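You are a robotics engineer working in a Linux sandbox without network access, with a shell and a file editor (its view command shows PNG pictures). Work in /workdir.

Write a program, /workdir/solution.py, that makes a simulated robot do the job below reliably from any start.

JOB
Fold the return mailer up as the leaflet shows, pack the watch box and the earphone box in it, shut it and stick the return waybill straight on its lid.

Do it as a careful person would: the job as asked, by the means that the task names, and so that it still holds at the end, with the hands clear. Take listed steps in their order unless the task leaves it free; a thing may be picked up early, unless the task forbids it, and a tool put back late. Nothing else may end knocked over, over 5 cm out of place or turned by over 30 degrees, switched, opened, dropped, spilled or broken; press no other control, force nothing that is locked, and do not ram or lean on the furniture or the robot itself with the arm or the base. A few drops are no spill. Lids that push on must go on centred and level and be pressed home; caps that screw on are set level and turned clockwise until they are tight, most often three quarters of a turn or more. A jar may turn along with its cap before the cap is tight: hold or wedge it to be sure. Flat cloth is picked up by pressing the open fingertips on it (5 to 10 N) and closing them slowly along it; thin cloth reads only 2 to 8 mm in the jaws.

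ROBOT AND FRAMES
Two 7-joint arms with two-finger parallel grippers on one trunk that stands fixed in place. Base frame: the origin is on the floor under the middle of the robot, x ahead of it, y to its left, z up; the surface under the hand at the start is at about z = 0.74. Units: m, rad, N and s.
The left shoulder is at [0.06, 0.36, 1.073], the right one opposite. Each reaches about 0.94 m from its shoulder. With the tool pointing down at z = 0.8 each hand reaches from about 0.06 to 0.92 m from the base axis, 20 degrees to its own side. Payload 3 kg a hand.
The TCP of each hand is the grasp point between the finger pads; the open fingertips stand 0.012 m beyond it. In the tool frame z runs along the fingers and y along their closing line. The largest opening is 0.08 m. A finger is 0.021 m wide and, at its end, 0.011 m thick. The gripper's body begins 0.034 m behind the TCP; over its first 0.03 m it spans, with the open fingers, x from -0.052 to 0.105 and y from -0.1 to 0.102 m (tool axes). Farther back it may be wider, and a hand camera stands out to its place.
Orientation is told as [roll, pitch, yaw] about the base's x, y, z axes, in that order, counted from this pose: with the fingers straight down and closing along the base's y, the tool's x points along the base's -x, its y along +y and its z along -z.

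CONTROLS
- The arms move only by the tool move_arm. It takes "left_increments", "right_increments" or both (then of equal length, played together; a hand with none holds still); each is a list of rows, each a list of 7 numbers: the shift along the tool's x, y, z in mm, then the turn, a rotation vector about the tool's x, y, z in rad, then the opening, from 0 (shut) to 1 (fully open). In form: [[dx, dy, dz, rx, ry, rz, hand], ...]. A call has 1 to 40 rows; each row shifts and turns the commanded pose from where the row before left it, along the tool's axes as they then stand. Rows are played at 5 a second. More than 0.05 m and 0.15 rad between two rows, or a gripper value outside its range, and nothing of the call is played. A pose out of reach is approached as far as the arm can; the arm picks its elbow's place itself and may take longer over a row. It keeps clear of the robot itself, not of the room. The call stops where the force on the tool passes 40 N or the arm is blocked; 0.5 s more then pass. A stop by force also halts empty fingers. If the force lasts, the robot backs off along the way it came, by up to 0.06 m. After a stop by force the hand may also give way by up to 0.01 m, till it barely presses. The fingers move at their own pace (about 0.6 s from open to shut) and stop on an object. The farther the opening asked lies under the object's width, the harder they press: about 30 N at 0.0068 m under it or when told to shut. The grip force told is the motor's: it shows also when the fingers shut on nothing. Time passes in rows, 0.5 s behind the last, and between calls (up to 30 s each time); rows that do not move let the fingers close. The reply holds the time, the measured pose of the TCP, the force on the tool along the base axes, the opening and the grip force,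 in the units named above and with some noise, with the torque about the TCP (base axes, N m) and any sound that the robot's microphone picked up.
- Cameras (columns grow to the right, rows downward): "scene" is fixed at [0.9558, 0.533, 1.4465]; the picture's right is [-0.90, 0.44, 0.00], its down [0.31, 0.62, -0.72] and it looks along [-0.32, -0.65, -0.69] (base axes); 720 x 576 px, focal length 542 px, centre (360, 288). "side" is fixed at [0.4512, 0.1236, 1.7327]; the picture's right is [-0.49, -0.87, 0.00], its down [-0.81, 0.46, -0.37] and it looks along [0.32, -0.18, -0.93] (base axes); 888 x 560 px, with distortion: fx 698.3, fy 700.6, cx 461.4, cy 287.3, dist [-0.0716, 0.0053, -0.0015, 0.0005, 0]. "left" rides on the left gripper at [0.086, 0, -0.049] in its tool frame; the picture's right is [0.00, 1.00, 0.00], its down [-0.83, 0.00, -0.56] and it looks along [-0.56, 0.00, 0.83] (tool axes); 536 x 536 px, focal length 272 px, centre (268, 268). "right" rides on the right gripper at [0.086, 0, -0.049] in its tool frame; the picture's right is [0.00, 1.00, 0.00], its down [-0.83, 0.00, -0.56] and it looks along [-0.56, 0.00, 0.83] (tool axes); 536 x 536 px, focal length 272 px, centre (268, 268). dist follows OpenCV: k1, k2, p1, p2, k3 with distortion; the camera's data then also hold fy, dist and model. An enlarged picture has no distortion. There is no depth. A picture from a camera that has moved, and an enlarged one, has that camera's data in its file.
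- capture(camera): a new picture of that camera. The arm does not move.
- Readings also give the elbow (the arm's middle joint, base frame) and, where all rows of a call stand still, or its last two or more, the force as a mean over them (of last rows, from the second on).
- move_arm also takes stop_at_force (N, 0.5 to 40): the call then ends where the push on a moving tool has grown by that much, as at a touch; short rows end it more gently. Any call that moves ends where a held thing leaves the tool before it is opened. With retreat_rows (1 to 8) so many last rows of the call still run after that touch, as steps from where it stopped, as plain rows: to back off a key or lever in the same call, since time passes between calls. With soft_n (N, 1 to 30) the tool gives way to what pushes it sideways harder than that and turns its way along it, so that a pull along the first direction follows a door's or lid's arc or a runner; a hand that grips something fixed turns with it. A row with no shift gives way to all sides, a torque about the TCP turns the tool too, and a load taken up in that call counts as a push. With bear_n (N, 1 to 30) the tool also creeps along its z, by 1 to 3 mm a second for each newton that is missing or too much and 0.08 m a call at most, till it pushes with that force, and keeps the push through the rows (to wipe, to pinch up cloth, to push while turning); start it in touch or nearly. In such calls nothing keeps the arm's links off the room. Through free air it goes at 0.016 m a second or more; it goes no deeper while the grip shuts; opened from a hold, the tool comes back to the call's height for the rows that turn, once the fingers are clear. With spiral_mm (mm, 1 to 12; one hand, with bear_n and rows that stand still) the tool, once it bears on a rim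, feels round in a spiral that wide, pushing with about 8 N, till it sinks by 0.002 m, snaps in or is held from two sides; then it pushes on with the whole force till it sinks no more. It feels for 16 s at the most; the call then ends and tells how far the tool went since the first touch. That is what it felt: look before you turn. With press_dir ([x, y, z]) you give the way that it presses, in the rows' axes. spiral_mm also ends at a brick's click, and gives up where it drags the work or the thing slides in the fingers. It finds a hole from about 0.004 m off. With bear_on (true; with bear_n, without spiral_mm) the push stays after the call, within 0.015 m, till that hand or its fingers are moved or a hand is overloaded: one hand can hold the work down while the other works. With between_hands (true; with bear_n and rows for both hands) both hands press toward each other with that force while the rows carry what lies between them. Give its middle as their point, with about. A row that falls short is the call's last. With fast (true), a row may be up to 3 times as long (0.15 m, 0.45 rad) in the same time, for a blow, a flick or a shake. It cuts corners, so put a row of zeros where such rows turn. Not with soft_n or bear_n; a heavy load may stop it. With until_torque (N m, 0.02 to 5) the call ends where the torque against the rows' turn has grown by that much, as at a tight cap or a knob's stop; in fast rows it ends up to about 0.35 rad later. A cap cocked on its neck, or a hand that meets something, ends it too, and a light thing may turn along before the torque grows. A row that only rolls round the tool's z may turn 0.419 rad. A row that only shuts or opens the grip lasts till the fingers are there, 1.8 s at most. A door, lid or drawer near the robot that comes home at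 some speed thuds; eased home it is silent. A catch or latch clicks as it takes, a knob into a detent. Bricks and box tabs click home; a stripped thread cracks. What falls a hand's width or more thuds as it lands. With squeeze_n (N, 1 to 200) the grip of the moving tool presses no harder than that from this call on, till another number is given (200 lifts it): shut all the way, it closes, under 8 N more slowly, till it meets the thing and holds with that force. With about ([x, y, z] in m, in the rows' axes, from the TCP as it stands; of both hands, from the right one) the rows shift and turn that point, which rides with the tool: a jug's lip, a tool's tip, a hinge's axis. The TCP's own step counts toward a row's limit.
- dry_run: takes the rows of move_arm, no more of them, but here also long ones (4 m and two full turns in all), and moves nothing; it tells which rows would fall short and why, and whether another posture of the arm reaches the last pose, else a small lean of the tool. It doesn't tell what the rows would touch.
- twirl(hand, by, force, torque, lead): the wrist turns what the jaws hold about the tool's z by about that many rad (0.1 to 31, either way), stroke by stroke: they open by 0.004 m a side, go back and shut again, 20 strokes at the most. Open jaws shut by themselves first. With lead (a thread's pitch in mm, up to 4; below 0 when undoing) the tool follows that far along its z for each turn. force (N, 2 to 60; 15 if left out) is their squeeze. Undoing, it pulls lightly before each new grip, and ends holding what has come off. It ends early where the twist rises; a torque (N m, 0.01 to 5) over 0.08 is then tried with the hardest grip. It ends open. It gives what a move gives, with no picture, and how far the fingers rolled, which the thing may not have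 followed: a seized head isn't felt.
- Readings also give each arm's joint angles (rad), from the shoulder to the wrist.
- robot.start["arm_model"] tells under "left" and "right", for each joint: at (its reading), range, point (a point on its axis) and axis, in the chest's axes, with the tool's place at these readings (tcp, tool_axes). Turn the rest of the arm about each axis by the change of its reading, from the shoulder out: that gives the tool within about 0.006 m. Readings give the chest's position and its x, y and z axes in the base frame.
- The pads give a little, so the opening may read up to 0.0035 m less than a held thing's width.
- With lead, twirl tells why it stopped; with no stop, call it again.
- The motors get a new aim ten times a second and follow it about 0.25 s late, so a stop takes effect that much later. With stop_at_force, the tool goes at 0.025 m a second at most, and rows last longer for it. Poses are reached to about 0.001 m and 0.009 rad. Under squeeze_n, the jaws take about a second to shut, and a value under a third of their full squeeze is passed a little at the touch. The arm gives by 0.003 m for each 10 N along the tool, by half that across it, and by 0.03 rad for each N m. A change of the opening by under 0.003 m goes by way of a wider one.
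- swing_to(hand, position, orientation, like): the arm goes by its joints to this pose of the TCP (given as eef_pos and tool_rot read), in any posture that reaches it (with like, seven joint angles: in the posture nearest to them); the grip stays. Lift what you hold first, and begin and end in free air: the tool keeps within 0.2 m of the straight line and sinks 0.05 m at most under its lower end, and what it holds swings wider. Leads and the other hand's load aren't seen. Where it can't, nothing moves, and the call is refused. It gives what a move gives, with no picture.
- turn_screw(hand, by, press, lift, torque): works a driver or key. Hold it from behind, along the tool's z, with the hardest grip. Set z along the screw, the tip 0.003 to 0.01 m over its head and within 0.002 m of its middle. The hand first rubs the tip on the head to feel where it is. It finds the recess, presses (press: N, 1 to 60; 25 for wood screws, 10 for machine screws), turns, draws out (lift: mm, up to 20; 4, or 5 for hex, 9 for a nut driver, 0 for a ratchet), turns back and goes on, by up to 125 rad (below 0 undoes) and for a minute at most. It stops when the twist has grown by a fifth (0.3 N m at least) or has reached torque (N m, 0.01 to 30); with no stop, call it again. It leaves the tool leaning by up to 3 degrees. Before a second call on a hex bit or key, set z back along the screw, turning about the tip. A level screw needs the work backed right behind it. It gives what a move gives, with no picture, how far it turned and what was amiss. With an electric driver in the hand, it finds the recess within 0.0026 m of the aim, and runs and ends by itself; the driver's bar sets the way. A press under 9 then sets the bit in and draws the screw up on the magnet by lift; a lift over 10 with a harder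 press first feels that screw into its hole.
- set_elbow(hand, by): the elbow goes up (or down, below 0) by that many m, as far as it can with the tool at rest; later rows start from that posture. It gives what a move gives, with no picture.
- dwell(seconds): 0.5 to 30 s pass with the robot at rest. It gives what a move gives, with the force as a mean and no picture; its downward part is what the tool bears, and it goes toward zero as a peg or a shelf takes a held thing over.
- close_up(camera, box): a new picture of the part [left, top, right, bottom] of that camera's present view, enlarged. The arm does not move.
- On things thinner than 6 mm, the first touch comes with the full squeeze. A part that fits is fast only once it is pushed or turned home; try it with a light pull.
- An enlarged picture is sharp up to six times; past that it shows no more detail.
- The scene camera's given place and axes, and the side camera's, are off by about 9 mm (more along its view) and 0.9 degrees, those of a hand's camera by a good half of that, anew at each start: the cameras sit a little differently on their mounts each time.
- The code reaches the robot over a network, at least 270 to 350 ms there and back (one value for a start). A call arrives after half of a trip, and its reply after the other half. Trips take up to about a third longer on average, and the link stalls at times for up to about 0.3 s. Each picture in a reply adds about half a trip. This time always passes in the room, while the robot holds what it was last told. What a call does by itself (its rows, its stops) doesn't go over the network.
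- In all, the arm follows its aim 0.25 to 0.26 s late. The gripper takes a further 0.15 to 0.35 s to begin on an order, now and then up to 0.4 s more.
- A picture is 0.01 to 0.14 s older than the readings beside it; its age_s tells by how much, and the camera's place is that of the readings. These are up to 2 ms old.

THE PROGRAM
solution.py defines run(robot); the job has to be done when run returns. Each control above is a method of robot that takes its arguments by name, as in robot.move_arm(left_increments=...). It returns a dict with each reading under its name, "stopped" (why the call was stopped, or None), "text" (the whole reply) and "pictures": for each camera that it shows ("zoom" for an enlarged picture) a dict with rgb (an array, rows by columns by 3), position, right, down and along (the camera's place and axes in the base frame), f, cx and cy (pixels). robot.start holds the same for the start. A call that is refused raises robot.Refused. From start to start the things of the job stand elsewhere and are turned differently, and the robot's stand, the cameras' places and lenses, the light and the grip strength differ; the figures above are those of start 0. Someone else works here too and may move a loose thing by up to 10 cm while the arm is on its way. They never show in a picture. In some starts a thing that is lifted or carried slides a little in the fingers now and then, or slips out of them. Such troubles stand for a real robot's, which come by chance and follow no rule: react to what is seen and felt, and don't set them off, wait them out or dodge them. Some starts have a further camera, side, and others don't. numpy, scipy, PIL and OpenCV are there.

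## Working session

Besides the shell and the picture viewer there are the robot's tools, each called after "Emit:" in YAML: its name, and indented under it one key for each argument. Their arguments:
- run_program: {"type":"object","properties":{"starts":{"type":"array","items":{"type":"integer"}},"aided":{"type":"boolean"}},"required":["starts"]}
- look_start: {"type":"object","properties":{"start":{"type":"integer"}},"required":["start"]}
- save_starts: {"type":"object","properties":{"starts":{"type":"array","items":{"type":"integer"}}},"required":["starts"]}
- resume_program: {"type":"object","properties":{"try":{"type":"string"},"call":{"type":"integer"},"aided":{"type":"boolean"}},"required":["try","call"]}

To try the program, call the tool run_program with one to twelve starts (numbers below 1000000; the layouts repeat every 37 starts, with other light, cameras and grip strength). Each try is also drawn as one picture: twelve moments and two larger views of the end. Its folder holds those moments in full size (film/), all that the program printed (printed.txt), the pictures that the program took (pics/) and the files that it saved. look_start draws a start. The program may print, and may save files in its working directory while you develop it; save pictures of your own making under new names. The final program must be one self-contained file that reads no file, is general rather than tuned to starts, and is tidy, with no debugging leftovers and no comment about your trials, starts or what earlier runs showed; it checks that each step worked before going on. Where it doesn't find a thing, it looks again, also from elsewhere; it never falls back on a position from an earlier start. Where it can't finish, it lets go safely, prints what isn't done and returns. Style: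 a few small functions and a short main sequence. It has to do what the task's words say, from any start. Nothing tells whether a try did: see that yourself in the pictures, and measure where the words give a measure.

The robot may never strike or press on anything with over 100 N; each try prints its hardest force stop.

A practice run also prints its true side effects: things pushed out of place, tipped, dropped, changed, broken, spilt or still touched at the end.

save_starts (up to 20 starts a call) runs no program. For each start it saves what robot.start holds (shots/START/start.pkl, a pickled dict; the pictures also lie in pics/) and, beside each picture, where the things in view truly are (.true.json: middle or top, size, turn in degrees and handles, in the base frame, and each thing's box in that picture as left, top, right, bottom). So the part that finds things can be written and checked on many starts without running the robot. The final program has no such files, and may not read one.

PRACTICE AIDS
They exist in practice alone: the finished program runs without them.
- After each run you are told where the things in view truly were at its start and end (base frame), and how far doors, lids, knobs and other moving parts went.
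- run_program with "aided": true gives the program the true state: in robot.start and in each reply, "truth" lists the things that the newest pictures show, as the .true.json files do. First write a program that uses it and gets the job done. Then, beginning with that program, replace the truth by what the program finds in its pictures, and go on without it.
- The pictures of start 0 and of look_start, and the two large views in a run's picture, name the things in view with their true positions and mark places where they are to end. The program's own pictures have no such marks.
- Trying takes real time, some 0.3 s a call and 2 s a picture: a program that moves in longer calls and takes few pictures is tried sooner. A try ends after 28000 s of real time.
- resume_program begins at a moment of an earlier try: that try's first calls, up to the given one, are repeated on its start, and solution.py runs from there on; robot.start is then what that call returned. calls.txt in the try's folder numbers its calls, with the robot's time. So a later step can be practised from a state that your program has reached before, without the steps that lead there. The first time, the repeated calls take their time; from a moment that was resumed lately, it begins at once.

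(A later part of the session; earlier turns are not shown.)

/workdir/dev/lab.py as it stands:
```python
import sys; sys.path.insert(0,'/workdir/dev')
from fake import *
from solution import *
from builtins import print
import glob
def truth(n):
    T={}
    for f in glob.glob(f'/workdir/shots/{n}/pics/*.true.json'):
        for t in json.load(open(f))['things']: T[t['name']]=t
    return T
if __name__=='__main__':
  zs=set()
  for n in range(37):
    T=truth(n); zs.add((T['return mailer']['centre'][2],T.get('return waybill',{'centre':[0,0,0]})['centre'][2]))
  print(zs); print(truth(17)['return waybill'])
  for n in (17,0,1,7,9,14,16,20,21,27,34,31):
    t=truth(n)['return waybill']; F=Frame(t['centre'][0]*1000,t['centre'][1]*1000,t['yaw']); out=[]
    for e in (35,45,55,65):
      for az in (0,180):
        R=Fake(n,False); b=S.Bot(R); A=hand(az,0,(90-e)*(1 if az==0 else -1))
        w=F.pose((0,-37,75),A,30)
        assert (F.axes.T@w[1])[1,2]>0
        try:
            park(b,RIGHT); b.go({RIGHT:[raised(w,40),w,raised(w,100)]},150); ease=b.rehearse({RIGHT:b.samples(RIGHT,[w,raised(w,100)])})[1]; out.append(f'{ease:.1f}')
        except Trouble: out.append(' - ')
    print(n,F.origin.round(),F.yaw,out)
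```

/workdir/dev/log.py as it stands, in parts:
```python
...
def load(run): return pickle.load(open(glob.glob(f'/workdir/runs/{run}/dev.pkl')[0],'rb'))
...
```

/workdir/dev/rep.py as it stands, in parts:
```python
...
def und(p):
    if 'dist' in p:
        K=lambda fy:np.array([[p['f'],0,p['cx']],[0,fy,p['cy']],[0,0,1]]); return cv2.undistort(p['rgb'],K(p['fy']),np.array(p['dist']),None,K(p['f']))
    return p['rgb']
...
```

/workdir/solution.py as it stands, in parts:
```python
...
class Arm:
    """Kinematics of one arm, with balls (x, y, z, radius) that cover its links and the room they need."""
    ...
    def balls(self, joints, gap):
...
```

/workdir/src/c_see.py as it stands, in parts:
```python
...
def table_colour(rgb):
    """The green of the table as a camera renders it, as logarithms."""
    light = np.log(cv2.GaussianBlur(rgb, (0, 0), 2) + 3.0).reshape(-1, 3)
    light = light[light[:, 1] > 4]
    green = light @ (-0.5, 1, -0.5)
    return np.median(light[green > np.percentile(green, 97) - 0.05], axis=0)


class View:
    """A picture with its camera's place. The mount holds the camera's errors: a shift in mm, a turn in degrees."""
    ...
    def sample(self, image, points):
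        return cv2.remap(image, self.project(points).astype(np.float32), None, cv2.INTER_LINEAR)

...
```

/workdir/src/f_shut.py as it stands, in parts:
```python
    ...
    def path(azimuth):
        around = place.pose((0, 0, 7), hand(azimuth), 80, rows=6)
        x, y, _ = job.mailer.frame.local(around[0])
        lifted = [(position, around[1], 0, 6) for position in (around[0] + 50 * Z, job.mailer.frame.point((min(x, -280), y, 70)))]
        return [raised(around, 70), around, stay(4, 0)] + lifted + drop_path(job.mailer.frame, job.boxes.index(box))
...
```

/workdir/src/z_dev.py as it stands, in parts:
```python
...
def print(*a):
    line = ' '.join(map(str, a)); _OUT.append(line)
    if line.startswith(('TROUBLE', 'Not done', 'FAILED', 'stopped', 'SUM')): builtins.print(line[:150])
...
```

```bash
cd /workdir; for s in 35 6 34; do echo "#### $s"; grep -v "see \|moved? " runs/070_start$s/dev.txt | cut -c1-260 | tail -32; done
```

```text
#### 35
== 0s #0 finding the things
== 11s #10 raising the front wall [ 607.9  -70.5 -122.7] 434.0 243.48773072834223
   slide -1 [(20, (35, 1, 1)), (15, (35, 1, 1))]
   ~ 60s watch box moved [520. 157. 749.  90.] -> [493. 147. 749.  75.]
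   slide 1 [(15, (35, 1, 1)), (15, (35, 1, 1))]
   ~ 101s watch box moved [493. 147. 749.  75.] -> [486. 177. 749.  72.]
== 150s #62 creasing the back wall [ 529.2 -127.4  -91.9] 434.0 243.48773072834223
  185s pinned | front=78 | M [ 526. -130.    1.] -90.0 1 | F 1.0 20.0 w 3.0 0.0
== 213s #86 raising the back wall [ 526.6 -127.9  -90.1] 434.0 243.48773072834223
   ~ 222s watch box moved [486. 177. 749.  72.] -> [482. 202. 749.  68.]
  262s flat | Rbear=-16 front=66 back=144 Lbear=-16 | M [518. -99.   0.] -92.0 0 | F 18.0 24.0 w 79.9 0.0
== 285s #114 folding the left ears [517.7 -99.1 -92.8] 434.0 243.48773072834223
TROUBLE 312s #122 the arms cannot make this move ['fold_ears:1006', 'hold:834', 'approach:726', 'go:359', 'leap:337', 'move:250']
  312s at trouble | Rbear=-11 front=65 back=86 | M [517. -99.   1.] -93.0 0 | F 1.0 1.0 w 80.0 59.9
TROUBLE 312s #122 the arms cannot make this move ['fold_ears:1004', 'work_way:969', 'find_way:791', 'find:717', 'park:707', 'go:357', 'leap:337', 'move:250']
  312s at trouble | Rbear=-11 front=65 back=86 | M [517. -99.   1.] -93.0 0 | F 1.0 1.0 w 80.0 59.9
TROUBLE 312s #122 the arms cannot make this move ['fold_ears:1004', 'work_way:969', 'find_way:791', 'find:717', 'park:707', 'go:357', 'leap:337', 'move:250']
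  312s at trouble | Rbear=-11 front=65 back=86 | M [517. -99.   1.] -93.0 0 | F 1.0 1.0 w 80.0 59.9
TROUBLE 312s #122 the arms cannot make this move ['fold_ears:1004', 'work_way:969', 'find_way:791', 'find:717', 'park:707', 'go:357', 'leap:337', 'move:250']
  312s at trouble | Rbear=-11 front=65 back=86 | M [517. -99.   1.] -93.0 0 | F 1.0 1.0 w 80.0 59.9
Not done: folding the left ears, raising the left wall, locking the left wall, folding the right ears, raising the right wall, locking the right wall, packing the earphone box, packing the watch box, folding the tuck flap, folding the right wing, folding the l
  312s end | Rbear=-11 front=65 back=86 | M [517. -99.   1.] -93.0 0 | F 1.0 1.0 w 80.0 59.9
#### 6
  560s nudged | back=87 front=89 Linner=96 | M [524. -78.   1.] -89.0 0 | F 1.0 0.0 w 0.1 2.6
  582s down | back=86 front=89 Louter=90 Ltop=83 Linner=96 Lbear=90 | M [525. -78.   1.] -89.0 0 | F 1.0 2.0 w 17.9 2.6
== 588s #236 folding the right ears [523.9 -79.2 -88.5] 385.0 240.53302329044328
  648s hooked | back=86 front=88 Louter=90 Ltop=83 Linner=96 Lbear=90 | M [545.  -8.   1.] -90.0 1 | F 1.0 1.0 w 2.7 72.0
== 688s #279 raising the right wall [544.9  -8.2 -89.9] 385.0 240.53302329044328
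  710s on finger | Router=41 Rtop=8 Rbear=84 Rinner=7 Rfear=84 Lfear=90 front=88 Louter=90 Ltop=83 Linner=96 Lbear=90 | M [545.  -9.   1.] -90.0 0 | F 1.0 1.0 w 2.7 0.0
== 723s #289 locking the right wall [543.2  -8.2 -89.7] 385.0 240.53302329044328
  748s down | Router=89 Rtop=97 Rbear=89 Rinner=65 Rfear=90 front=88 Louter=90 Ltop=83 Linner=97 Lbear=90 | M [543. -11.   1.] -90.0 0 | F 5.0 6.0 w 2.7 20.6
  752s pressed 0 31.8 grip 26.0 | Router=90 Rtop=82 Rbear=90 Rinner=85 Rfear=90 front=88 Louter=90 Ltop=83 Linner=97 Lbear=90 | M [544. -10.   0.] -90.0 0 | F 4.0 5.0 w 2.7 16.7
  758s pressed 10 19.2 grip 3.6 | Router=89 Rtop=77 Rbear=90 Rinner=93 Rfear=90 back=86 front=89 Louter=90 Ltop=83 Linner=97 Lbear=90 | M [543. -10.   0.] -90.0 0 | F 4.0 17.0 w 2.7 17.5
  762s pressed 10 18.7 grip 4.2 | Router=89 Rtop=77 Rbear=90 Rinner=93 Rfear=90 back=86 front=88 Louter=90 Ltop=83 Linner=97 Lbear=90 | M [544.  -9.   1.] -90.0 0 | F 4.0 20.0 w 2.7 17.5
  766s pressed 0 27.2 grip 29.0 | Router=90 Rtop=75 Rbear=90 Rinner=105 Rfear=90 front=88 Louter=90 Ltop=83 Linner=97 Lbear=90 | M [543. -10.   4.] -91.0 2 | F 6.0 6.0 w 2.7 9.2
  770s pressed 10 20.1 grip 28.9 | Router=90 Rtop=76 Rbear=90 Rinner=104 Rfear=90 front=88 Louter=90 Ltop=83 Linner=97 Lbear=90 | M [543.  -8.   1.] -90.0 0 | F 3.0 18.0 w 2.7 9.2
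  775s pressed 10 19.8 grip 28.7 | Router=90 Rtop=78 Rbear=90 Rinner=102 Rfear=90 front=88 Louter=90 Ltop=83 Linner=97 Lbear=90 | M [544.  -8.   1.] -90.0 0 | F 3.0 20.0 w 2.7 9.2
  778s pressed 0 27.0 grip 29.3 | Router=90 Rtop=79 Rbear=90 Rinner=101 Rfear=90 front=89 Louter=90 Ltop=83 Linner=97 Lbear=90 | M [543. -11.   5.] -91.0 2 | F 6.0 6.0 w 2.7 9.3
   > 783s #302 heard: click, click
  783s pressed 8 19.6 grip 28.8 | Router=90 Rtop=80 Rbear=90 Rinner=100 Rfear=90 back=86 front=89 Louter=90 Ltop=83 Linner=97 Lbear=90 | M [543.  -8.   1.] -90.0 0 | F 3.0 25.0 w 2.7 9.2
== 788s #303 packing the earphone box [543.3  -8.3 -89.7] 385.0 240.53302329044328
   packed? earphone box [-51.4  45.6   0. ] -82 0.02 err [-216.8   33.4  -17.8]
TROUBLE 820s #318 the arm finds no way ['pack:1166', 'draw_nearer:1155', 'approach:726', 'go:357', 'leap:339']
  820s at trouble | Router=90 Rtop=80 Rbear=90 Louter=90 Ltop=83 Lbear=90 | M [ 505. -140.    0.] -90.0 0 | F 0.0 0.0 w 20.5 80.0
   packed? earphone box [ -4.2 -63.8   0. ] -1 0.04 err [-364.5 -147.9   63. ]
TROUBLE 830s #324 the arm finds no way ['pack:1166', 'draw_nearer:1155', 'approach:726', 'go:357', 'leap:339']
  830s at trouble | Router=90 Rtop=80 Rbear=90 Louter=90 Ltop=83 Lbear=90 | M [ 505. -140.    0.] -90.0 0 | F 0.0 0.0 w 20.5 80.0
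   packed? earphone box [-37.1 -59.5   0. ] -10 0.04 err [-360.3 -115.1   54.3]
TROUBLE 842s #331 the arm finds no way ['pack:1166', 'draw_nearer:1155', 'approach:726', 'go:357', 'leap:339']
  842s at trouble | Router=90 Rtop=80 Rbear=90 Louter=90 Ltop=83 Lbear=90 | M [ 505. -140.    0.] -90.0 0 | F 0.0 0.0 w 20.5 80.0
   packed? earphone box [ -3.8 -63.4   0. ] 0 0.04 err [-364.1 -148.5   64.1]
TROUBLE 853s #337 the arm finds no way ['pack:1166', 'draw_nearer:1155', 'approach:726', 'go:357', 'leap:339']
  853s at trouble | Router=90 Rtop=80 Rbear=90 Louter=90 Ltop=83 Lbear=90 | M [ 505. -140.    0.] -90.0 0 | F 0.0 0.0 w 20.5 80.0
Not done: packing the earphone box, packing the watch box, folding the tuck flap, folding the right wing, folding the left wing, shutting the lid, laying the waybill on the lid, pressing the waybill on
  853s end | Router=90 Rtop=80 Rbear=90 Louter=90 Ltop=83 Lbear=90 | M [ 505. -140.    0.] -90.0 0 | F 0.0 0.0 w 20.5 80.0
#### 34
   ~ 1054s watch box moved [412. 250. 749. 174.] -> [497. -73. 770.  92.]
   packed? watch box [ 2.  -6.9  0. ] 1 0.72 err [ 1.4  1.2 -0.1]
== 1062s #444 folding the tuck flap [505.3 -69.7 -89. ] 284.0 339.81484588694696
== 1111s #465 folding the right wing [506.1 -66.5 -89. ] 284.0 339.81484588694696
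   ! 1124s #466 stopped in row 31 (right hand): the arm was blocked (hand on something outside); the commanded pose is now the measured one
TROUBLE 1124s #466 stopped in row 31 (right hand): the arm was blocked (hand on something outside); the commanded pose is now the measured one ['fold_wing:1225', 'visit:362', 'go:354', 'move:266']
  1124s at trouble | Linner=99 Ltop=81 Louter=90 Lbear=90 Lwing=4 front=88 back=84 Rbear=90 lid=5 Rtop=89 | M [505. -68.   1.] -89.0 0 | F 1.0 1.0 w 2.6 45.0
   ~ 1130s watch box moved [497. -73. 770.  92.] -> [494. -70. 779.  92.]
   ~ 1130s earphone box moved [512. -67. 752.   1.] -> [511. -64. 763.   1.]
   ~ 1133s watch box moved [494. -70. 779.  92.] -> [496. -68. 770.  92.]
   ~ 1133s earphone box moved [511. -64. 763.   1.] -> [512. -63. 752.   1.]
   ! 1178s #491 stopped in row 31 (right hand): the arm was blocked (hand on something outside); the commanded pose is now the measured one
TROUBLE 1178s #491 stopped in row 31 (right hand): the arm was blocked (hand on something outside); the commanded pose is now the measured one ['fold_wing:1225', 'visit:362', 'go:354', 'move:266']
  1178s at trouble | Linner=98 Ltop=81 Louter=90 Lbear=90 Lwing=4 front=88 back=84 lid=6 Rtop=89 Rfear=90 | M [505. -63.   1.] -89.0 0 | F 1.0 1.0 w 2.7 44.9
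   ~ 1183s watch box moved [496. -68. 770.  92.] -> [493. -63. 779.  93.]
   ~ 1183s earphone box moved [512. -63. 752.   1.] -> [510. -58. 763.   2.]
   ~ 1187s watch box moved [493. -63. 779.  93.] -> [495. -63. 770.  92.]
   ~ 1187s earphone box moved [510. -58. 763.   2.] -> [510. -58. 752.   2.]
   ! 1236s #519 stopped in row 31 (right hand): the arm was blocked (hand on something outside); the commanded pose is now the measured one
TROUBLE 1236s #519 stopped in row 31 (right hand): the arm was blocked (hand on something outside); the commanded pose is now the measured one ['fold_wing:1225', 'visit:362', 'go:354', 'move:266']
  1236s at trouble | Linner=98 Ltop=81 Louter=90 Lbear=90 Lwing=4 front=88 back=84 lid=5 Rtop=89 Rfear=90 | M [504. -60.   1.] -88.0 0 | F 2.0 1.0 w 2.8 45.2
   ~ 1241s earphone box moved [510. -58. 752.   2.] -> [508. -56. 765.   2.]
   ~ 1245s earphone box moved [508. -56. 765.   2.] -> [508. -55. 752.   1.]
   ! 1292s #546 stopped in row 31 (right hand): the arm was blocked (hand on something outside); the commanded pose is now the measured one
TROUBLE 1292s #546 stopped in row 31 (right hand): the arm was blocked (hand on something outside); the commanded pose is now the measured one ['fold_wing:1225', 'visit:362', 'go:354', 'move:266']
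  1292s at trouble | Linner=98 Ltop=81 Louter=90 Lbear=90 Lwing=4 front=88 back=84 Rbear=90 lid=5 Rtop=89 | M [503. -57.   1.] -88.0 0 | F 1.0 1.0 w 2.4 45.0
   ~ 1297s watch box moved [495. -63. 770.  92.] -> [488. -59. 778.  92.]
   ~ 1297s earphone box moved [508. -55. 752.   1.] -> [505. -54. 762.   2.]
   ~ 1300s earphone box moved [505. -54. 762.   2.] -> [504. -54. 752.   1.]
   ! 1306s #551 stopped in row 6 (right hand): the force on the tool passed its limit at 44 N (the readings are from after the stop); the commanded pose is now the measured one
Not done: folding the right wing, folding the left wing, shutting the lid, laying the waybill on the lid, pressing the waybill on
  1326s end | Linner=98 Ltop=81 Louter=90 Lbear=90 Lwing=4 tuck=47 Rbear=90 Router=90 Rtop=89 | M [496. -56.   0.] -89.0 0 | F 1.0 2.0 w 79.8 79.8
```

```bash
cd /workdir; cat dev/log.py; python3 dev/log.py 070_start35 110 124 | cut -c1-260; echo; python3 dev/log.py 070_start34 462 467 | cut -c1-260; ls runs/070_start34 runs/070_start34/film
```

```text
import sys,pickle,glob,numpy as np
np.set_printoptions(precision=2,suppress=True,linewidth=220)
def load(run): return pickle.load(open(glob.glob(f'/workdir/runs/{run}/dev.pkl')[0],'rb'))
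if __name__=='__main__':
    d=load(sys.argv[1]); a,b=int(sys.argv[2]),int(sys.argv[3])
    for n,t,r in d['log']:
        if a<=n<=b:
            print(n,f'{t:.0f}s',r['stopped'] or '',r.get('sound',''))
            for s in('left','right'): print('    ',s[0],np.round(np.array(r[s+'_eef_pos'])*1000-[0,0,740]),np.round(np.degrees(r[s+'_tool_rot'])),'q',np.array(r[s+'_joint angles']),'F',np.array(r[s+'_contact_force']),'elbow',np.array(r[s+'_elbow']))
110 285s  
     l [566. 221. 270.] [  0. -12. -90.] q [-0.1  -0.01  0.32  2.27  0.27  0.86 -1.52] F [-1.1  0.1  0.2] elbow [0.14 0.34 1.39]
     r [ 566. -418.  271.] [ -0. -12.  90.] q [ 0.27 -0.03 -0.44  2.26  0.24  0.95 -1.89] F [-0.4 -0.2  0.2] elbow [ 0.13 -0.38  1.39]
115 296s  
     l [566. 221. 270.] [  0. -12. -90.] q [-0.1  -0.01  0.32  2.27  0.27  0.86 -1.52] F [ 0.8 -0.7 -1. ] elbow [0.14 0.34 1.39]
     r [ 566. -419.  270.] [ -0. -12.  90.] q [ 0.27 -0.02 -0.44  2.26  0.25  0.95 -1.89] F [-0.2  0.2 -0.3] elbow [ 0.14 -0.38  1.39]
116 298s  
     l [566. 221. 270.] [  0. -12. -90.] q [-0.1  -0.01  0.32  2.27  0.27  0.86 -1.52] F [ 0.4 -0.5 -0.3] elbow [0.14 0.34 1.39]
     r [ 566. -419.  270.] [ -0. -12.  90.] q [ 0.85 -0.04 -1.02  2.26  0.21  0.95 -1.87] F [-0.3 -0.3 -0.7] elbow [ 0.13 -0.38  1.39]
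117 299s  
     l [566. 221. 270.] [  0. -12. -90.] q [-0.1  -0.01  0.32  2.27  0.27  0.86 -1.52] F [-0.5  0.6 -0.1] elbow [0.14 0.34 1.39]
     r [ 566. -419.  270.] [ -0. -12.  90.] q [ 1.2  -0.11 -1.36  2.26  0.13  0.94 -1.81] F [ 0.2 -0.5 -0.9] elbow [ 0.13 -0.4   1.39]
118 301s  
     l [566. 221. 270.] [  0. -12. -90.] q [-0.1  -0.01  0.32  2.27  0.27  0.86 -1.52] F [-0.1  1.1 -0.8] elbow [0.14 0.34 1.39]
     r [ 566. -419.  270.] [ -0. -12.  90.] q [ 1.35 -0.32 -1.48  2.26 -0.13  0.94 -1.61] F [-0.2  0.3 -0.4] elbow [ 0.12 -0.47  1.38]
119 302s  
     l [567. 221. 270.] [  0. -12. -90.] q [-0.1  -0.01  0.32  2.27  0.27  0.86 -1.52] F [ 0.2 -0.3 -0.5] elbow [0.14 0.34 1.39]
     r [ 566. -418.  270.] [  0. -12.  90.] q [ 1.42 -0.58 -1.5   2.24 -0.43  1.01 -1.39] F [-0.1 -0.1 -0.5] elbow [ 0.12 -0.54  1.34]
120 304s  
     l [566. 221. 270.] [  0. -12. -90.] q [-0.1  -0.01  0.32  2.27  0.27  0.86 -1.52] F [-0.5  0.2 -0.5] elbow [0.14 0.34 1.39]
     r [ 566. -419.  270.] [  0. -12.  90.] q [ 1.46 -0.86 -1.47  2.21 -0.71  1.15 -1.2 ] F [0.8 0.1 0.8] elbow [ 0.11 -0.6   1.29]
121 305s  
     l [566. 221. 270.] [  0. -12. -90.] q [-0.1  -0.01  0.32  2.27  0.27  0.86 -1.52] F [ 0.6  0.7 -0.5] elbow [0.14 0.34 1.39]
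     r [ 566. -418.  270.] [  0. -12.  90.] q [ 1.51 -1.15 -1.41  2.18 -0.95  1.35 -1.04] F [-0.3  0.1 -0.4] elbow [ 0.13 -0.65  1.21]
122 312s  
     l [566. 221. 270.] [  0. -12. -90.] q [-0.1  -0.02  0.32  2.27  0.27  0.86 -1.52] F [-0.2 -0.5  0.1] elbow [0.14 0.34 1.39]
     r [ 383. -175.   91.] [-14. -12.  90.] q [ 2.81 -0.18 -2.23  2.95  0.39 -0.27 -1.4 ] F [ 0.7 -0.2 -1. ] elbow [ 0.18 -0.33  1.38]

466 1124s stopped in row 31 (right hand): the arm was blocked (hand on something outside); the commanded pose is now the measured one 
     l [441.  11.  52.] [  1. -12. -89.] q [-0.24  0.69  0.81  2.33 -1.02  0.35 -0.17] F [-0.3  0.   0.6] elbow [0.31 0.36 1.28]
     r [ 622. -258.  170.] [-28.  72. -99.] q [-0.43  0.71  0.34  1.75  0.86  1.53  0.86] F [ 0.3 -1.   0.3] elbow [ 0.31 -0.45  1.26]
467 1128s  
     l [441.  11.  52.] [  1. -12. -89.] q [-0.24  0.69  0.81  2.33 -1.02  0.35 -0.17] F [-0.1  0.2  0.2] elbow [0.31 0.36 1.28]
     r [ 653. -369.  209.] [ -30.   72. -101.] q [-0.53  0.81  0.28  1.45  0.76  1.8   0.94] F [-14.6  18.2  -4.5] elbow [ 0.32 -0.48  1.24]
runs/070_start34:
calls.txt
dev.pkl
dev.txt
film
film.png
pics
printed.txt
solution.py

runs/070_start34/film:
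00_0s.png
01_102s.png
02_232s.png
03_434s.png
04_563s.png
05_714s.png
06_970s.png
07_1025s.png
08_1076s.png
09_1158s.png
10_1225s.png
11_1326s.png
```

View /workdir/runs/070_start34/film/10_1225s.png

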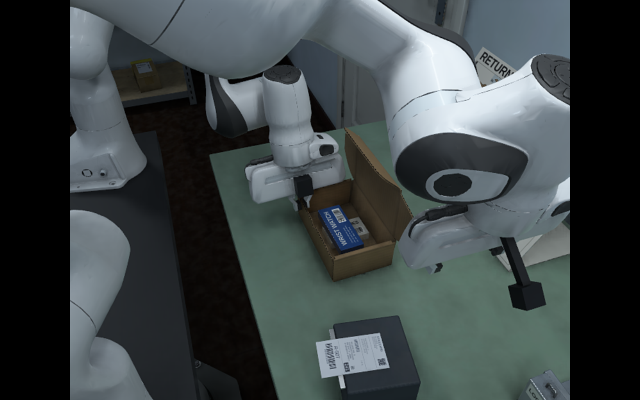

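```bash
cd /workdir; python3 - <<'E'
import sys; sys.path.insert(0,'dev')
from log import *
d=load('070_start34')
for n,t,r in d['log']:
    if n in (466,467,468): print(n,r['extra'],r['stopped']); print({k:len(v) for k,v in r['args'].items() if hasattr(v,'__len__')})
for n,t,r in d['log']:
    if n==466:
        for k,v in r.items():
            if k=='truth':
                for x in v: print(x['name'],x.get('centre'),x.get('size'),x.get('yaw'))
E
ls shots | head -50 | tr '\n' ' '; ls runs/070_start34/pics | tail -3
```

```text
466 ["right joints allow a turn about the tool's z of: [1.222, -5.236]", 'the right wrist leant on something, up to 33 N', 'stops so far: 1'] stopped in row 31 (right hand): the arm was blocked (hand on something outside); the commanded pose is now the measured one
{'right_increments': 31}
467 ["right joints allow a turn about the tool's z of: [1.222, -5.236]", 'stops so far: 1'] None
{'right_increments': 12}
468 ["left joints allow a turn about the tool's z of: [3.84, -3.84]", 'stops so far: 1'] None
{'left_increments': 2}
return mailer [0.505, -0.068, 0.742] [0.206, 0.123, 0.003] -89.0
watch box [0.498, -0.071, 0.771] [0.125, 0.05, 0.019] 92.0
return mailer inside None [0.162, 0.096] -89.0
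earphone box [0.513, -0.066, 0.752] [0.085, 0.052, 0.018] 1.0
return waybill [0.403, -0.361, 0.815] [0.06, 0.102, 0.0] -100.0
return mailer left inner wall [0.504, 0.029, 0.775] None None
return mailer left wall top [0.504, 0.033, 0.805] None None
return mailer left outer wall [0.504, 0.036, 0.774] None None
return mailer front wall [0.443, -0.069, 0.773] None None
return mailer right lid wing [0.577, -0.182, 0.865] None None
return mailer left back ear [0.541, 0.033, 0.774] None None
return mailer back wall [0.57, -0.067, 0.773] None None
return mailer left lid wing [0.57, 0.049, 0.865] None None
return mailer lid [0.574, -0.067, 0.864] None None
return mailer right wall top [0.507, -0.168, 0.805] None None
return mailer right back ear [0.544, -0.167, 0.774] None None
0 1 10 11 12 13 14 15 16 17 18 19 2 20 21 22 23 24 25 26 27 28 29 3 30 31 32 33 34 35 36 4 5 6 7 8 9 580_left.png
581_side.json
581_side.png
```

```bash
cd /workdir; ls shots/34/pics; python3 - <<'E'
from PIL import Image
import glob
fs=sorted(glob.glob('shots/34/pics/*scene.png')+glob.glob('shots/34/pics/*side.png'))
ims=[Image.open(f).convert('RGB') for f in fs]+[Image.open('runs/070_start34/film/09_1158s.png').convert('RGB')]
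W=sum(i.width for i in ims[:2]); 
o=Image.new('RGB',(W,max(i.height for i in ims[:2])))
x=0
for i in ims[:2]: o.paste(i,(x,0)); x+=i.width
o.save('/tmp/m.png')
E
cat shots/34/pics/*scene.true.json | python3 -c "
import json,sys
d=json.load(sys.stdin)
for t in (d if isinstance(d,list) else d.get('things',d)): print(t['name'],t.get('centre'),t.get('top'),t.get('size'),t.get('yaw')) if 'mailer ' not in t['name'] else 0"
```

```text
000_left.json
000_left.png
000_left.true.json
000_right.json
000_right.png
000_right.true.json
000_scene.json
000_scene.png
000_scene.true.json
000_side.json
000_side.png
000_side.true.json
return mailer [0.414, -0.026, 0.741] None [0.206, 0.123, 0.003] -120.0
watch box [0.412, 0.25, 0.749] None [0.125, 0.05, 0.019] 174.0
earphone box [0.7, 0.208, 0.749] None [0.085, 0.052, 0.018] -99.0
return waybill [0.403, -0.361, 0.815] None [0.06, 0.102, 0.0] -100.0
label feeder [0.434, -0.366, 0.777] None [0.12, 0.118, 0.075] -100.0
```

View /tmp/m.png

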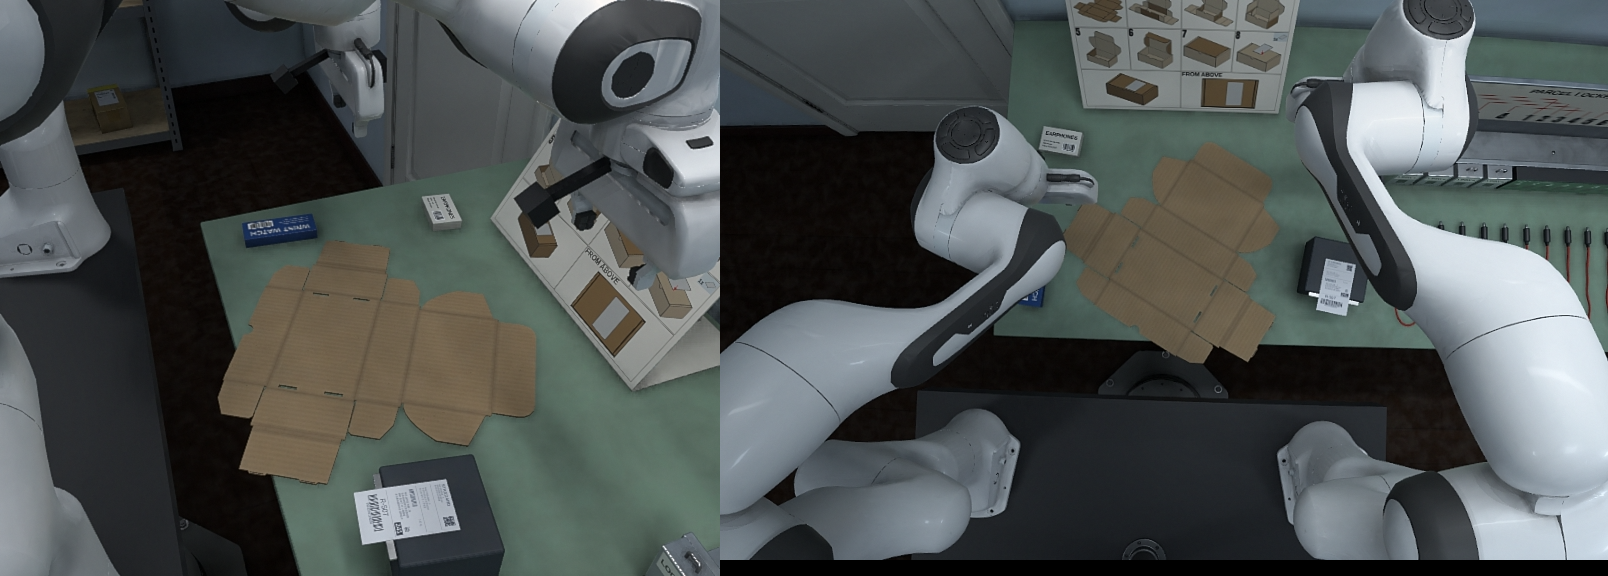

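```bash
cd /workdir; cat dev/top.py | head -40; cat > /tmp/w.py <<'E'
import sys; sys.path.insert(0,'/workdir/dev'); sys.path.insert(0,'/workdir')
from log import *
import solution as S, cv2, json
from PIL import Image
run,n0,side=sys.argv[1],int(sys.argv[2]),sys.argv[3]
st=pickle.load(open(f"/workdir/shots/{run.split('start')[1]}/start.pkl",'rb'))
sd={'left':-1,'right':1}[side]
arm=S.Arm(st,sd)
d=load(run)
for n,t,r in d['log']:
    if n==n0:
        B=arm.balls(np.array(r[side+'_joint angles']),r[side+'_grip_width']*1000)
        print((B-[0,0,740,0])[[18,19,20,21,22,23,26,27]+list(range(35,len(B)))].round())
E
python3 /tmp/w.py 070_start34 466 right
python3 - <<'E'
import json,numpy as np,cv2
def ray(cam,u,v):
    c=json.load(open(f'/workdir/shots/34/pics/000_{cam}.json'))
    if 'dist' in c:
        K=np.array([[c['f'],0,c['cx']],[0,c['fy'],c['cy']],[0,0,1]]); x,y=cv2.undistortPoints(np.array([[[u,v]]],float),K,np.array(c['dist']))[0,0]
    else: x,y=(u-c['cx'])/c['f'],(v-c['cy'])/c['f']
    return np.array(c['position'])*1000, x*np.array(c['right'])+y*np.array(c['down'])+np.array(c['along'])
for name,u,v in (('leaflet br',1279-720,114),('leaflet bl',1085-720,108),('panel top left',1470-720,80),('panel foot',1395-720,185),('panel top right',1600-720,84)):
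    p,r=ray('side',u,v)
    print(name,[np.round(p+r*(740+z-p[2])/r[2]-[0,0,740]) for z in (0,100,200)])
E
```

```text
import sys; sys.path.insert(0,'/workdir/dev')
from rep import *
D=pickle.load(open('dev/layouts.pkl','rb')); ims=[]
for n in map(int,sys.argv[1:]):
    st=pickle.load(open(f'shots/{n}/start.pkl','rb')); xs=np.arange(1100,200,-3.); ys=np.arange(700,-800,-3.)
    G=np.stack(np.broadcast_arrays(xs[:,None],ys[None],740.),-1); acc=np.zeros(G.shape,np.float32); w=np.zeros(G.shape[:2],np.float32)
    for cam,p in st['pictures'].items():
        v=S.View(cam,p,S.table_colour(p['rgb']),np.zeros(6),np.zeros((0,4))); k=v.sample(np.ones(v.shape,np.float32),G)*(1+20*v.sample((v.masks['table']|v.masks['card']).astype('f4'),G))
        acc+=v.sample(und(p).astype('f4'),G)*k[...,None]; w+=k
    im=(acc/(w[...,None]+1e-6)).astype('u1')[...,::-1].copy()
    for y in range(-600,700,100): cv2.line(im,(int((700-y)/3),0),(int((700-y)/3),12),(0,255,255)); cv2.putText(im,str(y//100),(int((700-y)/3)-4,24),0,.35,(0,255,255))
    cv2.putText(im,str(n),(5,290),0,.6,(255,255,255)); ims.append(im)
cv2.imwrite('/tmp/m.png',np.vstack([np.hstack(ims[i:i+3]) for i in range(0,len(ims),3)]))
[[ 687. -438.  225.   56.]
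 [ 702. -479.  237.   58.]
 [ 604. -389.  213.   42.]
 [ 721. -352.  194.   42.]
 [ 637. -316.  147.   18.]
 [ 645. -337.  154.   18.]
 [ 653. -320.  240.    9.]
 [ 595. -262.  172.    8.]
 [ 670. -414.  351.   55.]
 [ 654. -409.  390.   48.]
 [ 627. -412.  420.   46.]
 [ 592. -419.  442.   44.]
 [ 548. -433.  454.   53.]
 [ 495. -452.  459.   68.]
 [ 455. -461.  483.   68.]
 [ 659. -446.  259.   58.]
 [ 247. -446.  573.   75.]
 [ 312. -446.  522.   85.]]
leaflet br [array([ 785., -273.,    0.]), array([ 741., -254.,  100.]), array([ 698., -235.,  200.])]
leaflet bl [array([788., 149.,   0.]), array([744., 128., 100.]), array([700., 107., 200.])]
panel top left [array([ 883., -705.,    0.]), array([ 830., -645.,  100.]), array([ 777., -585.,  200.])]
panel foot [array([ 635., -526.,    0.]), array([ 606., -483.,  100.]), array([ 577., -440.,  200.])]
panel top right [array([  894., -1024.,     0.]), array([ 840., -934.,  100.]), array([ 787., -843.,  200.])]
```

```bash
cd /workdir; python3 - <<'E'
import sys; sys.path.insert(0,'/workdir/dev')
from rep import *
ims=[]
D=pickle.load(open('dev/layouts.pkl','rb'))
for n in range(37):
    st=pickle.load(open(f'shots/{n}/start.pkl','rb')); xs=np.arange(1150,250,-4.); ys=np.arange(-150,-900,-4.)
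    G=np.stack(np.broadcast_arrays(xs[:,None],ys[None],740.),-1); acc=np.zeros(G.shape,np.float32); w=np.zeros(G.shape[:2],np.float32)
    for cam in ('right','side','scene'):
        if cam not in st['pictures']: continue
        p=st['pictures'][cam]
        v=S.View(cam,p,S.table_colour(p['rgb']),np.zeros(6),np.zeros((0,4))); k=v.sample(np.ones(v.shape,np.float32),G)*{'right':1e4,'side':1e2,'scene':1}[cam]
        k=k*(k>0.99*k.max())
        acc+=v.sample(und(p).astype('f4'),G)*k[...,None]; w+=k
    im=(acc/(w[...,None]+1e-6)).astype('u1')[...,::-1].copy()
    for y in range(-800,-100,100): cv2.line(im,(int((-150-y)/4),0),(int((-150-y)/4),8),(0,255,255)); cv2.putText(im,str(-y//100),(int((-150-y)/4)-4,20),0,.35,(0,255,255))
    cv2.putText(im,str(n),(5,215),0,.6,(255,255,255)); ims.append(im)
ims+=[ims[0]*0]*3
cv2.imwrite('/tmp/m.png',np.vstack([np.hstack(ims[i:i+8]) for i in range(0,40,8)]))
E
```

```text
(no output)
```

View /tmp/m.png

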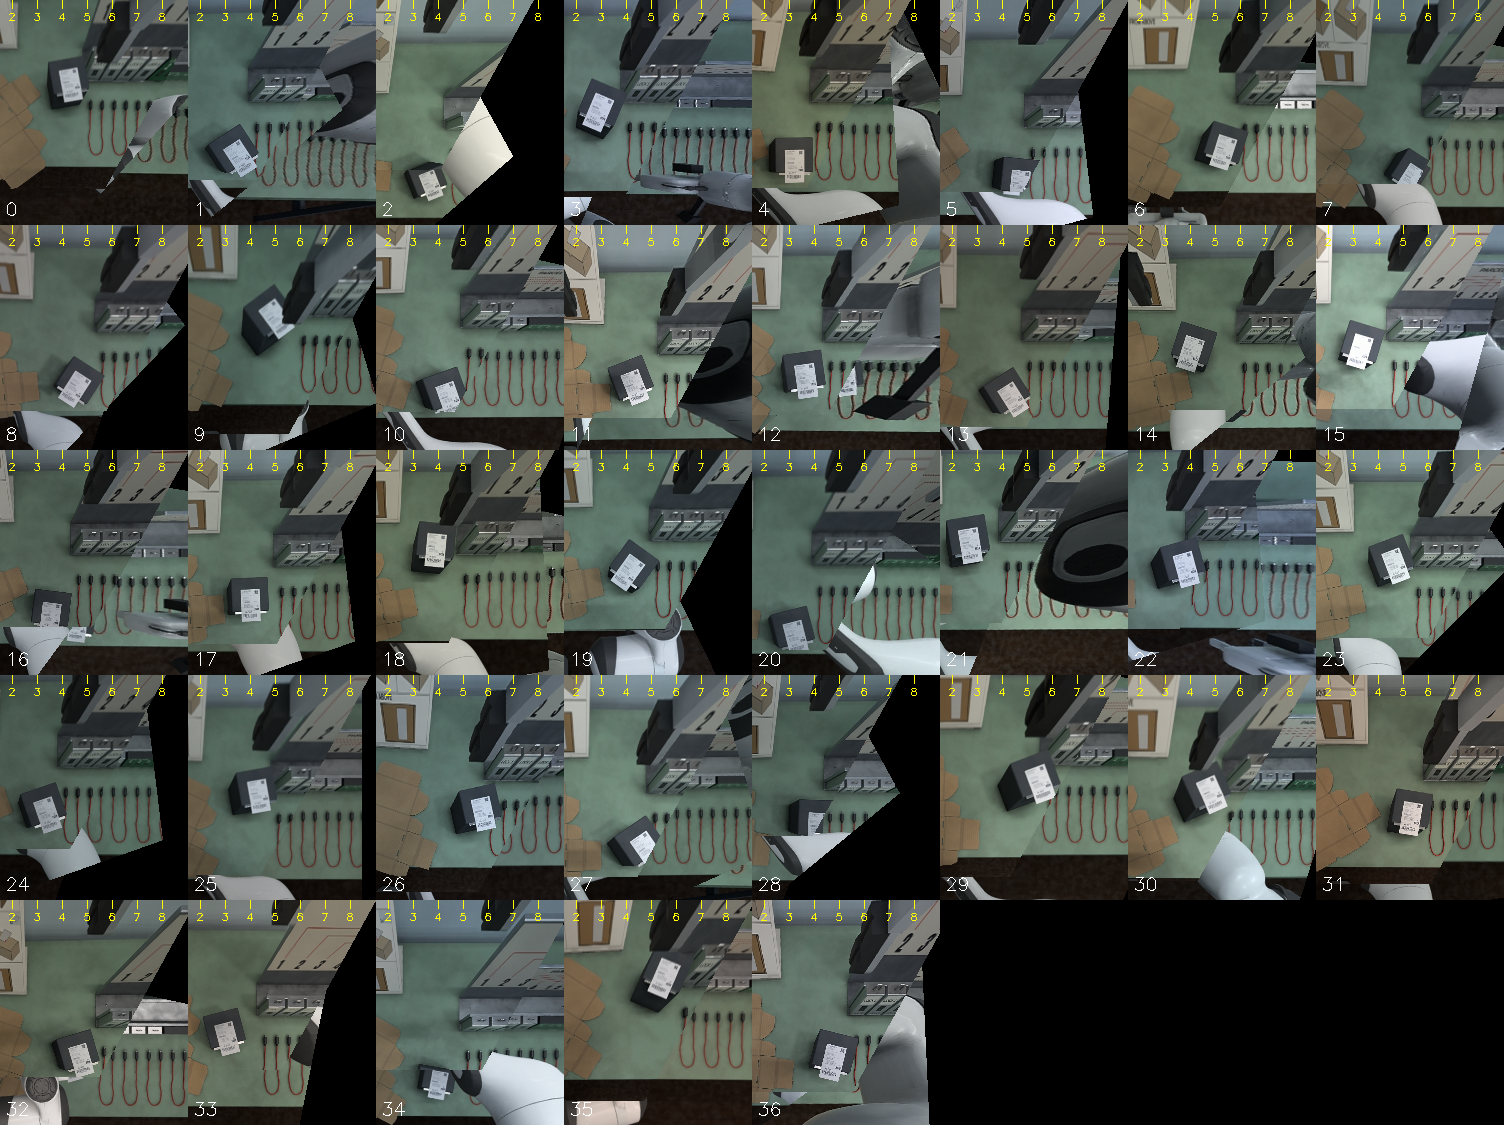

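```bash
cd /workdir; python3 - <<'E'
from PIL import Image
import pickle
D=pickle.load(open('dev/layouts.pkl','rb')); print(D[3] if isinstance(D,(list,dict)) else type(D))
fs=['shots/3/pics/000_side.png','shots/3/pics/000_right.png','shots/3/pics/000_scene.png']
ims=[Image.open(f).convert('RGB') for f in fs]
o=Image.new('RGB',(sum(i.width for i in ims),576)); x=0
for i in ims: o.paste(i,(x,0)); x+=i.width; print(i.size)
o.save('/tmp/m.png')
E
grep "^==" runs/070_start*/dev.txt | grep "raising the front" | cut -c1-140
```

```text
{'es': [np.float64(384.5), np.float64(386.5), np.float64(380.5), np.float64(380.5)], 'label': (629.0, -260.0, -113.0), 'mailer': (565.0, 59.0, -114.0), 'watch': (533.0, 363.0, 18.0), 'ear': (752.0, 315.0, 99.0), 'left': 438}
(888, 560)
(536, 536)
(720, 576)
runs/070_start0/dev.txt:== 12s #10 raising the front wall [679.  -89.1 126.5] 484.0 336.9442468810909
runs/070_start1/dev.txt:== 11s #10 raising the front wall [475.7 108.3 -93.7] 384.0 442.3087954252232
runs/070_start11/dev.txt:== 11s #10 raising the front wall [448.8 -95.9 -87.1] 285.0 285.0929386759549
runs/070_start12/dev.txt:== 12s #10 raising the front wall [ 497.4    3.2 -125. ] 335.0 385.17232137845565
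runs/070_start2/dev.txt:== 11s #10 raising the front wall [472.7  23.  -96.8] 285.0 389.96961689746786
runs/070_start20/dev.txt:== 11s #10 raising the front wall [483.9  56.3 -97.7] 332.0 438.2637164964471
runs/070_start21/dev.txt:== 12s #10 raising the front wall [556.9  43.  -90.3] 435.0 434.99057255499747
runs/070_start3/dev.txt:== 12s #10 raising the front wall [ 565.9   59.2 -114.6] 385.0 438.19943092752305
runs/070_start31/dev.txt:== 11s #10 raising the front wall [ 524.7 -177.2  -60.1] 386.0 234.81830337877244
runs/070_start34/dev.txt:== 12s #10 raising the front wall [ 413.9  -26.2 -120.3] 284.0 339.81484588694696
runs/070_start35/dev.txt:== 11s #10 raising the front wall [ 607.9  -70.5 -122.7] 434.0 243.48773072834223
runs/070_start6/dev.txt:== 12s #10 raising the front wall [ 507.5 -124.5 -116.7] 385.0 240.53302329044328
```

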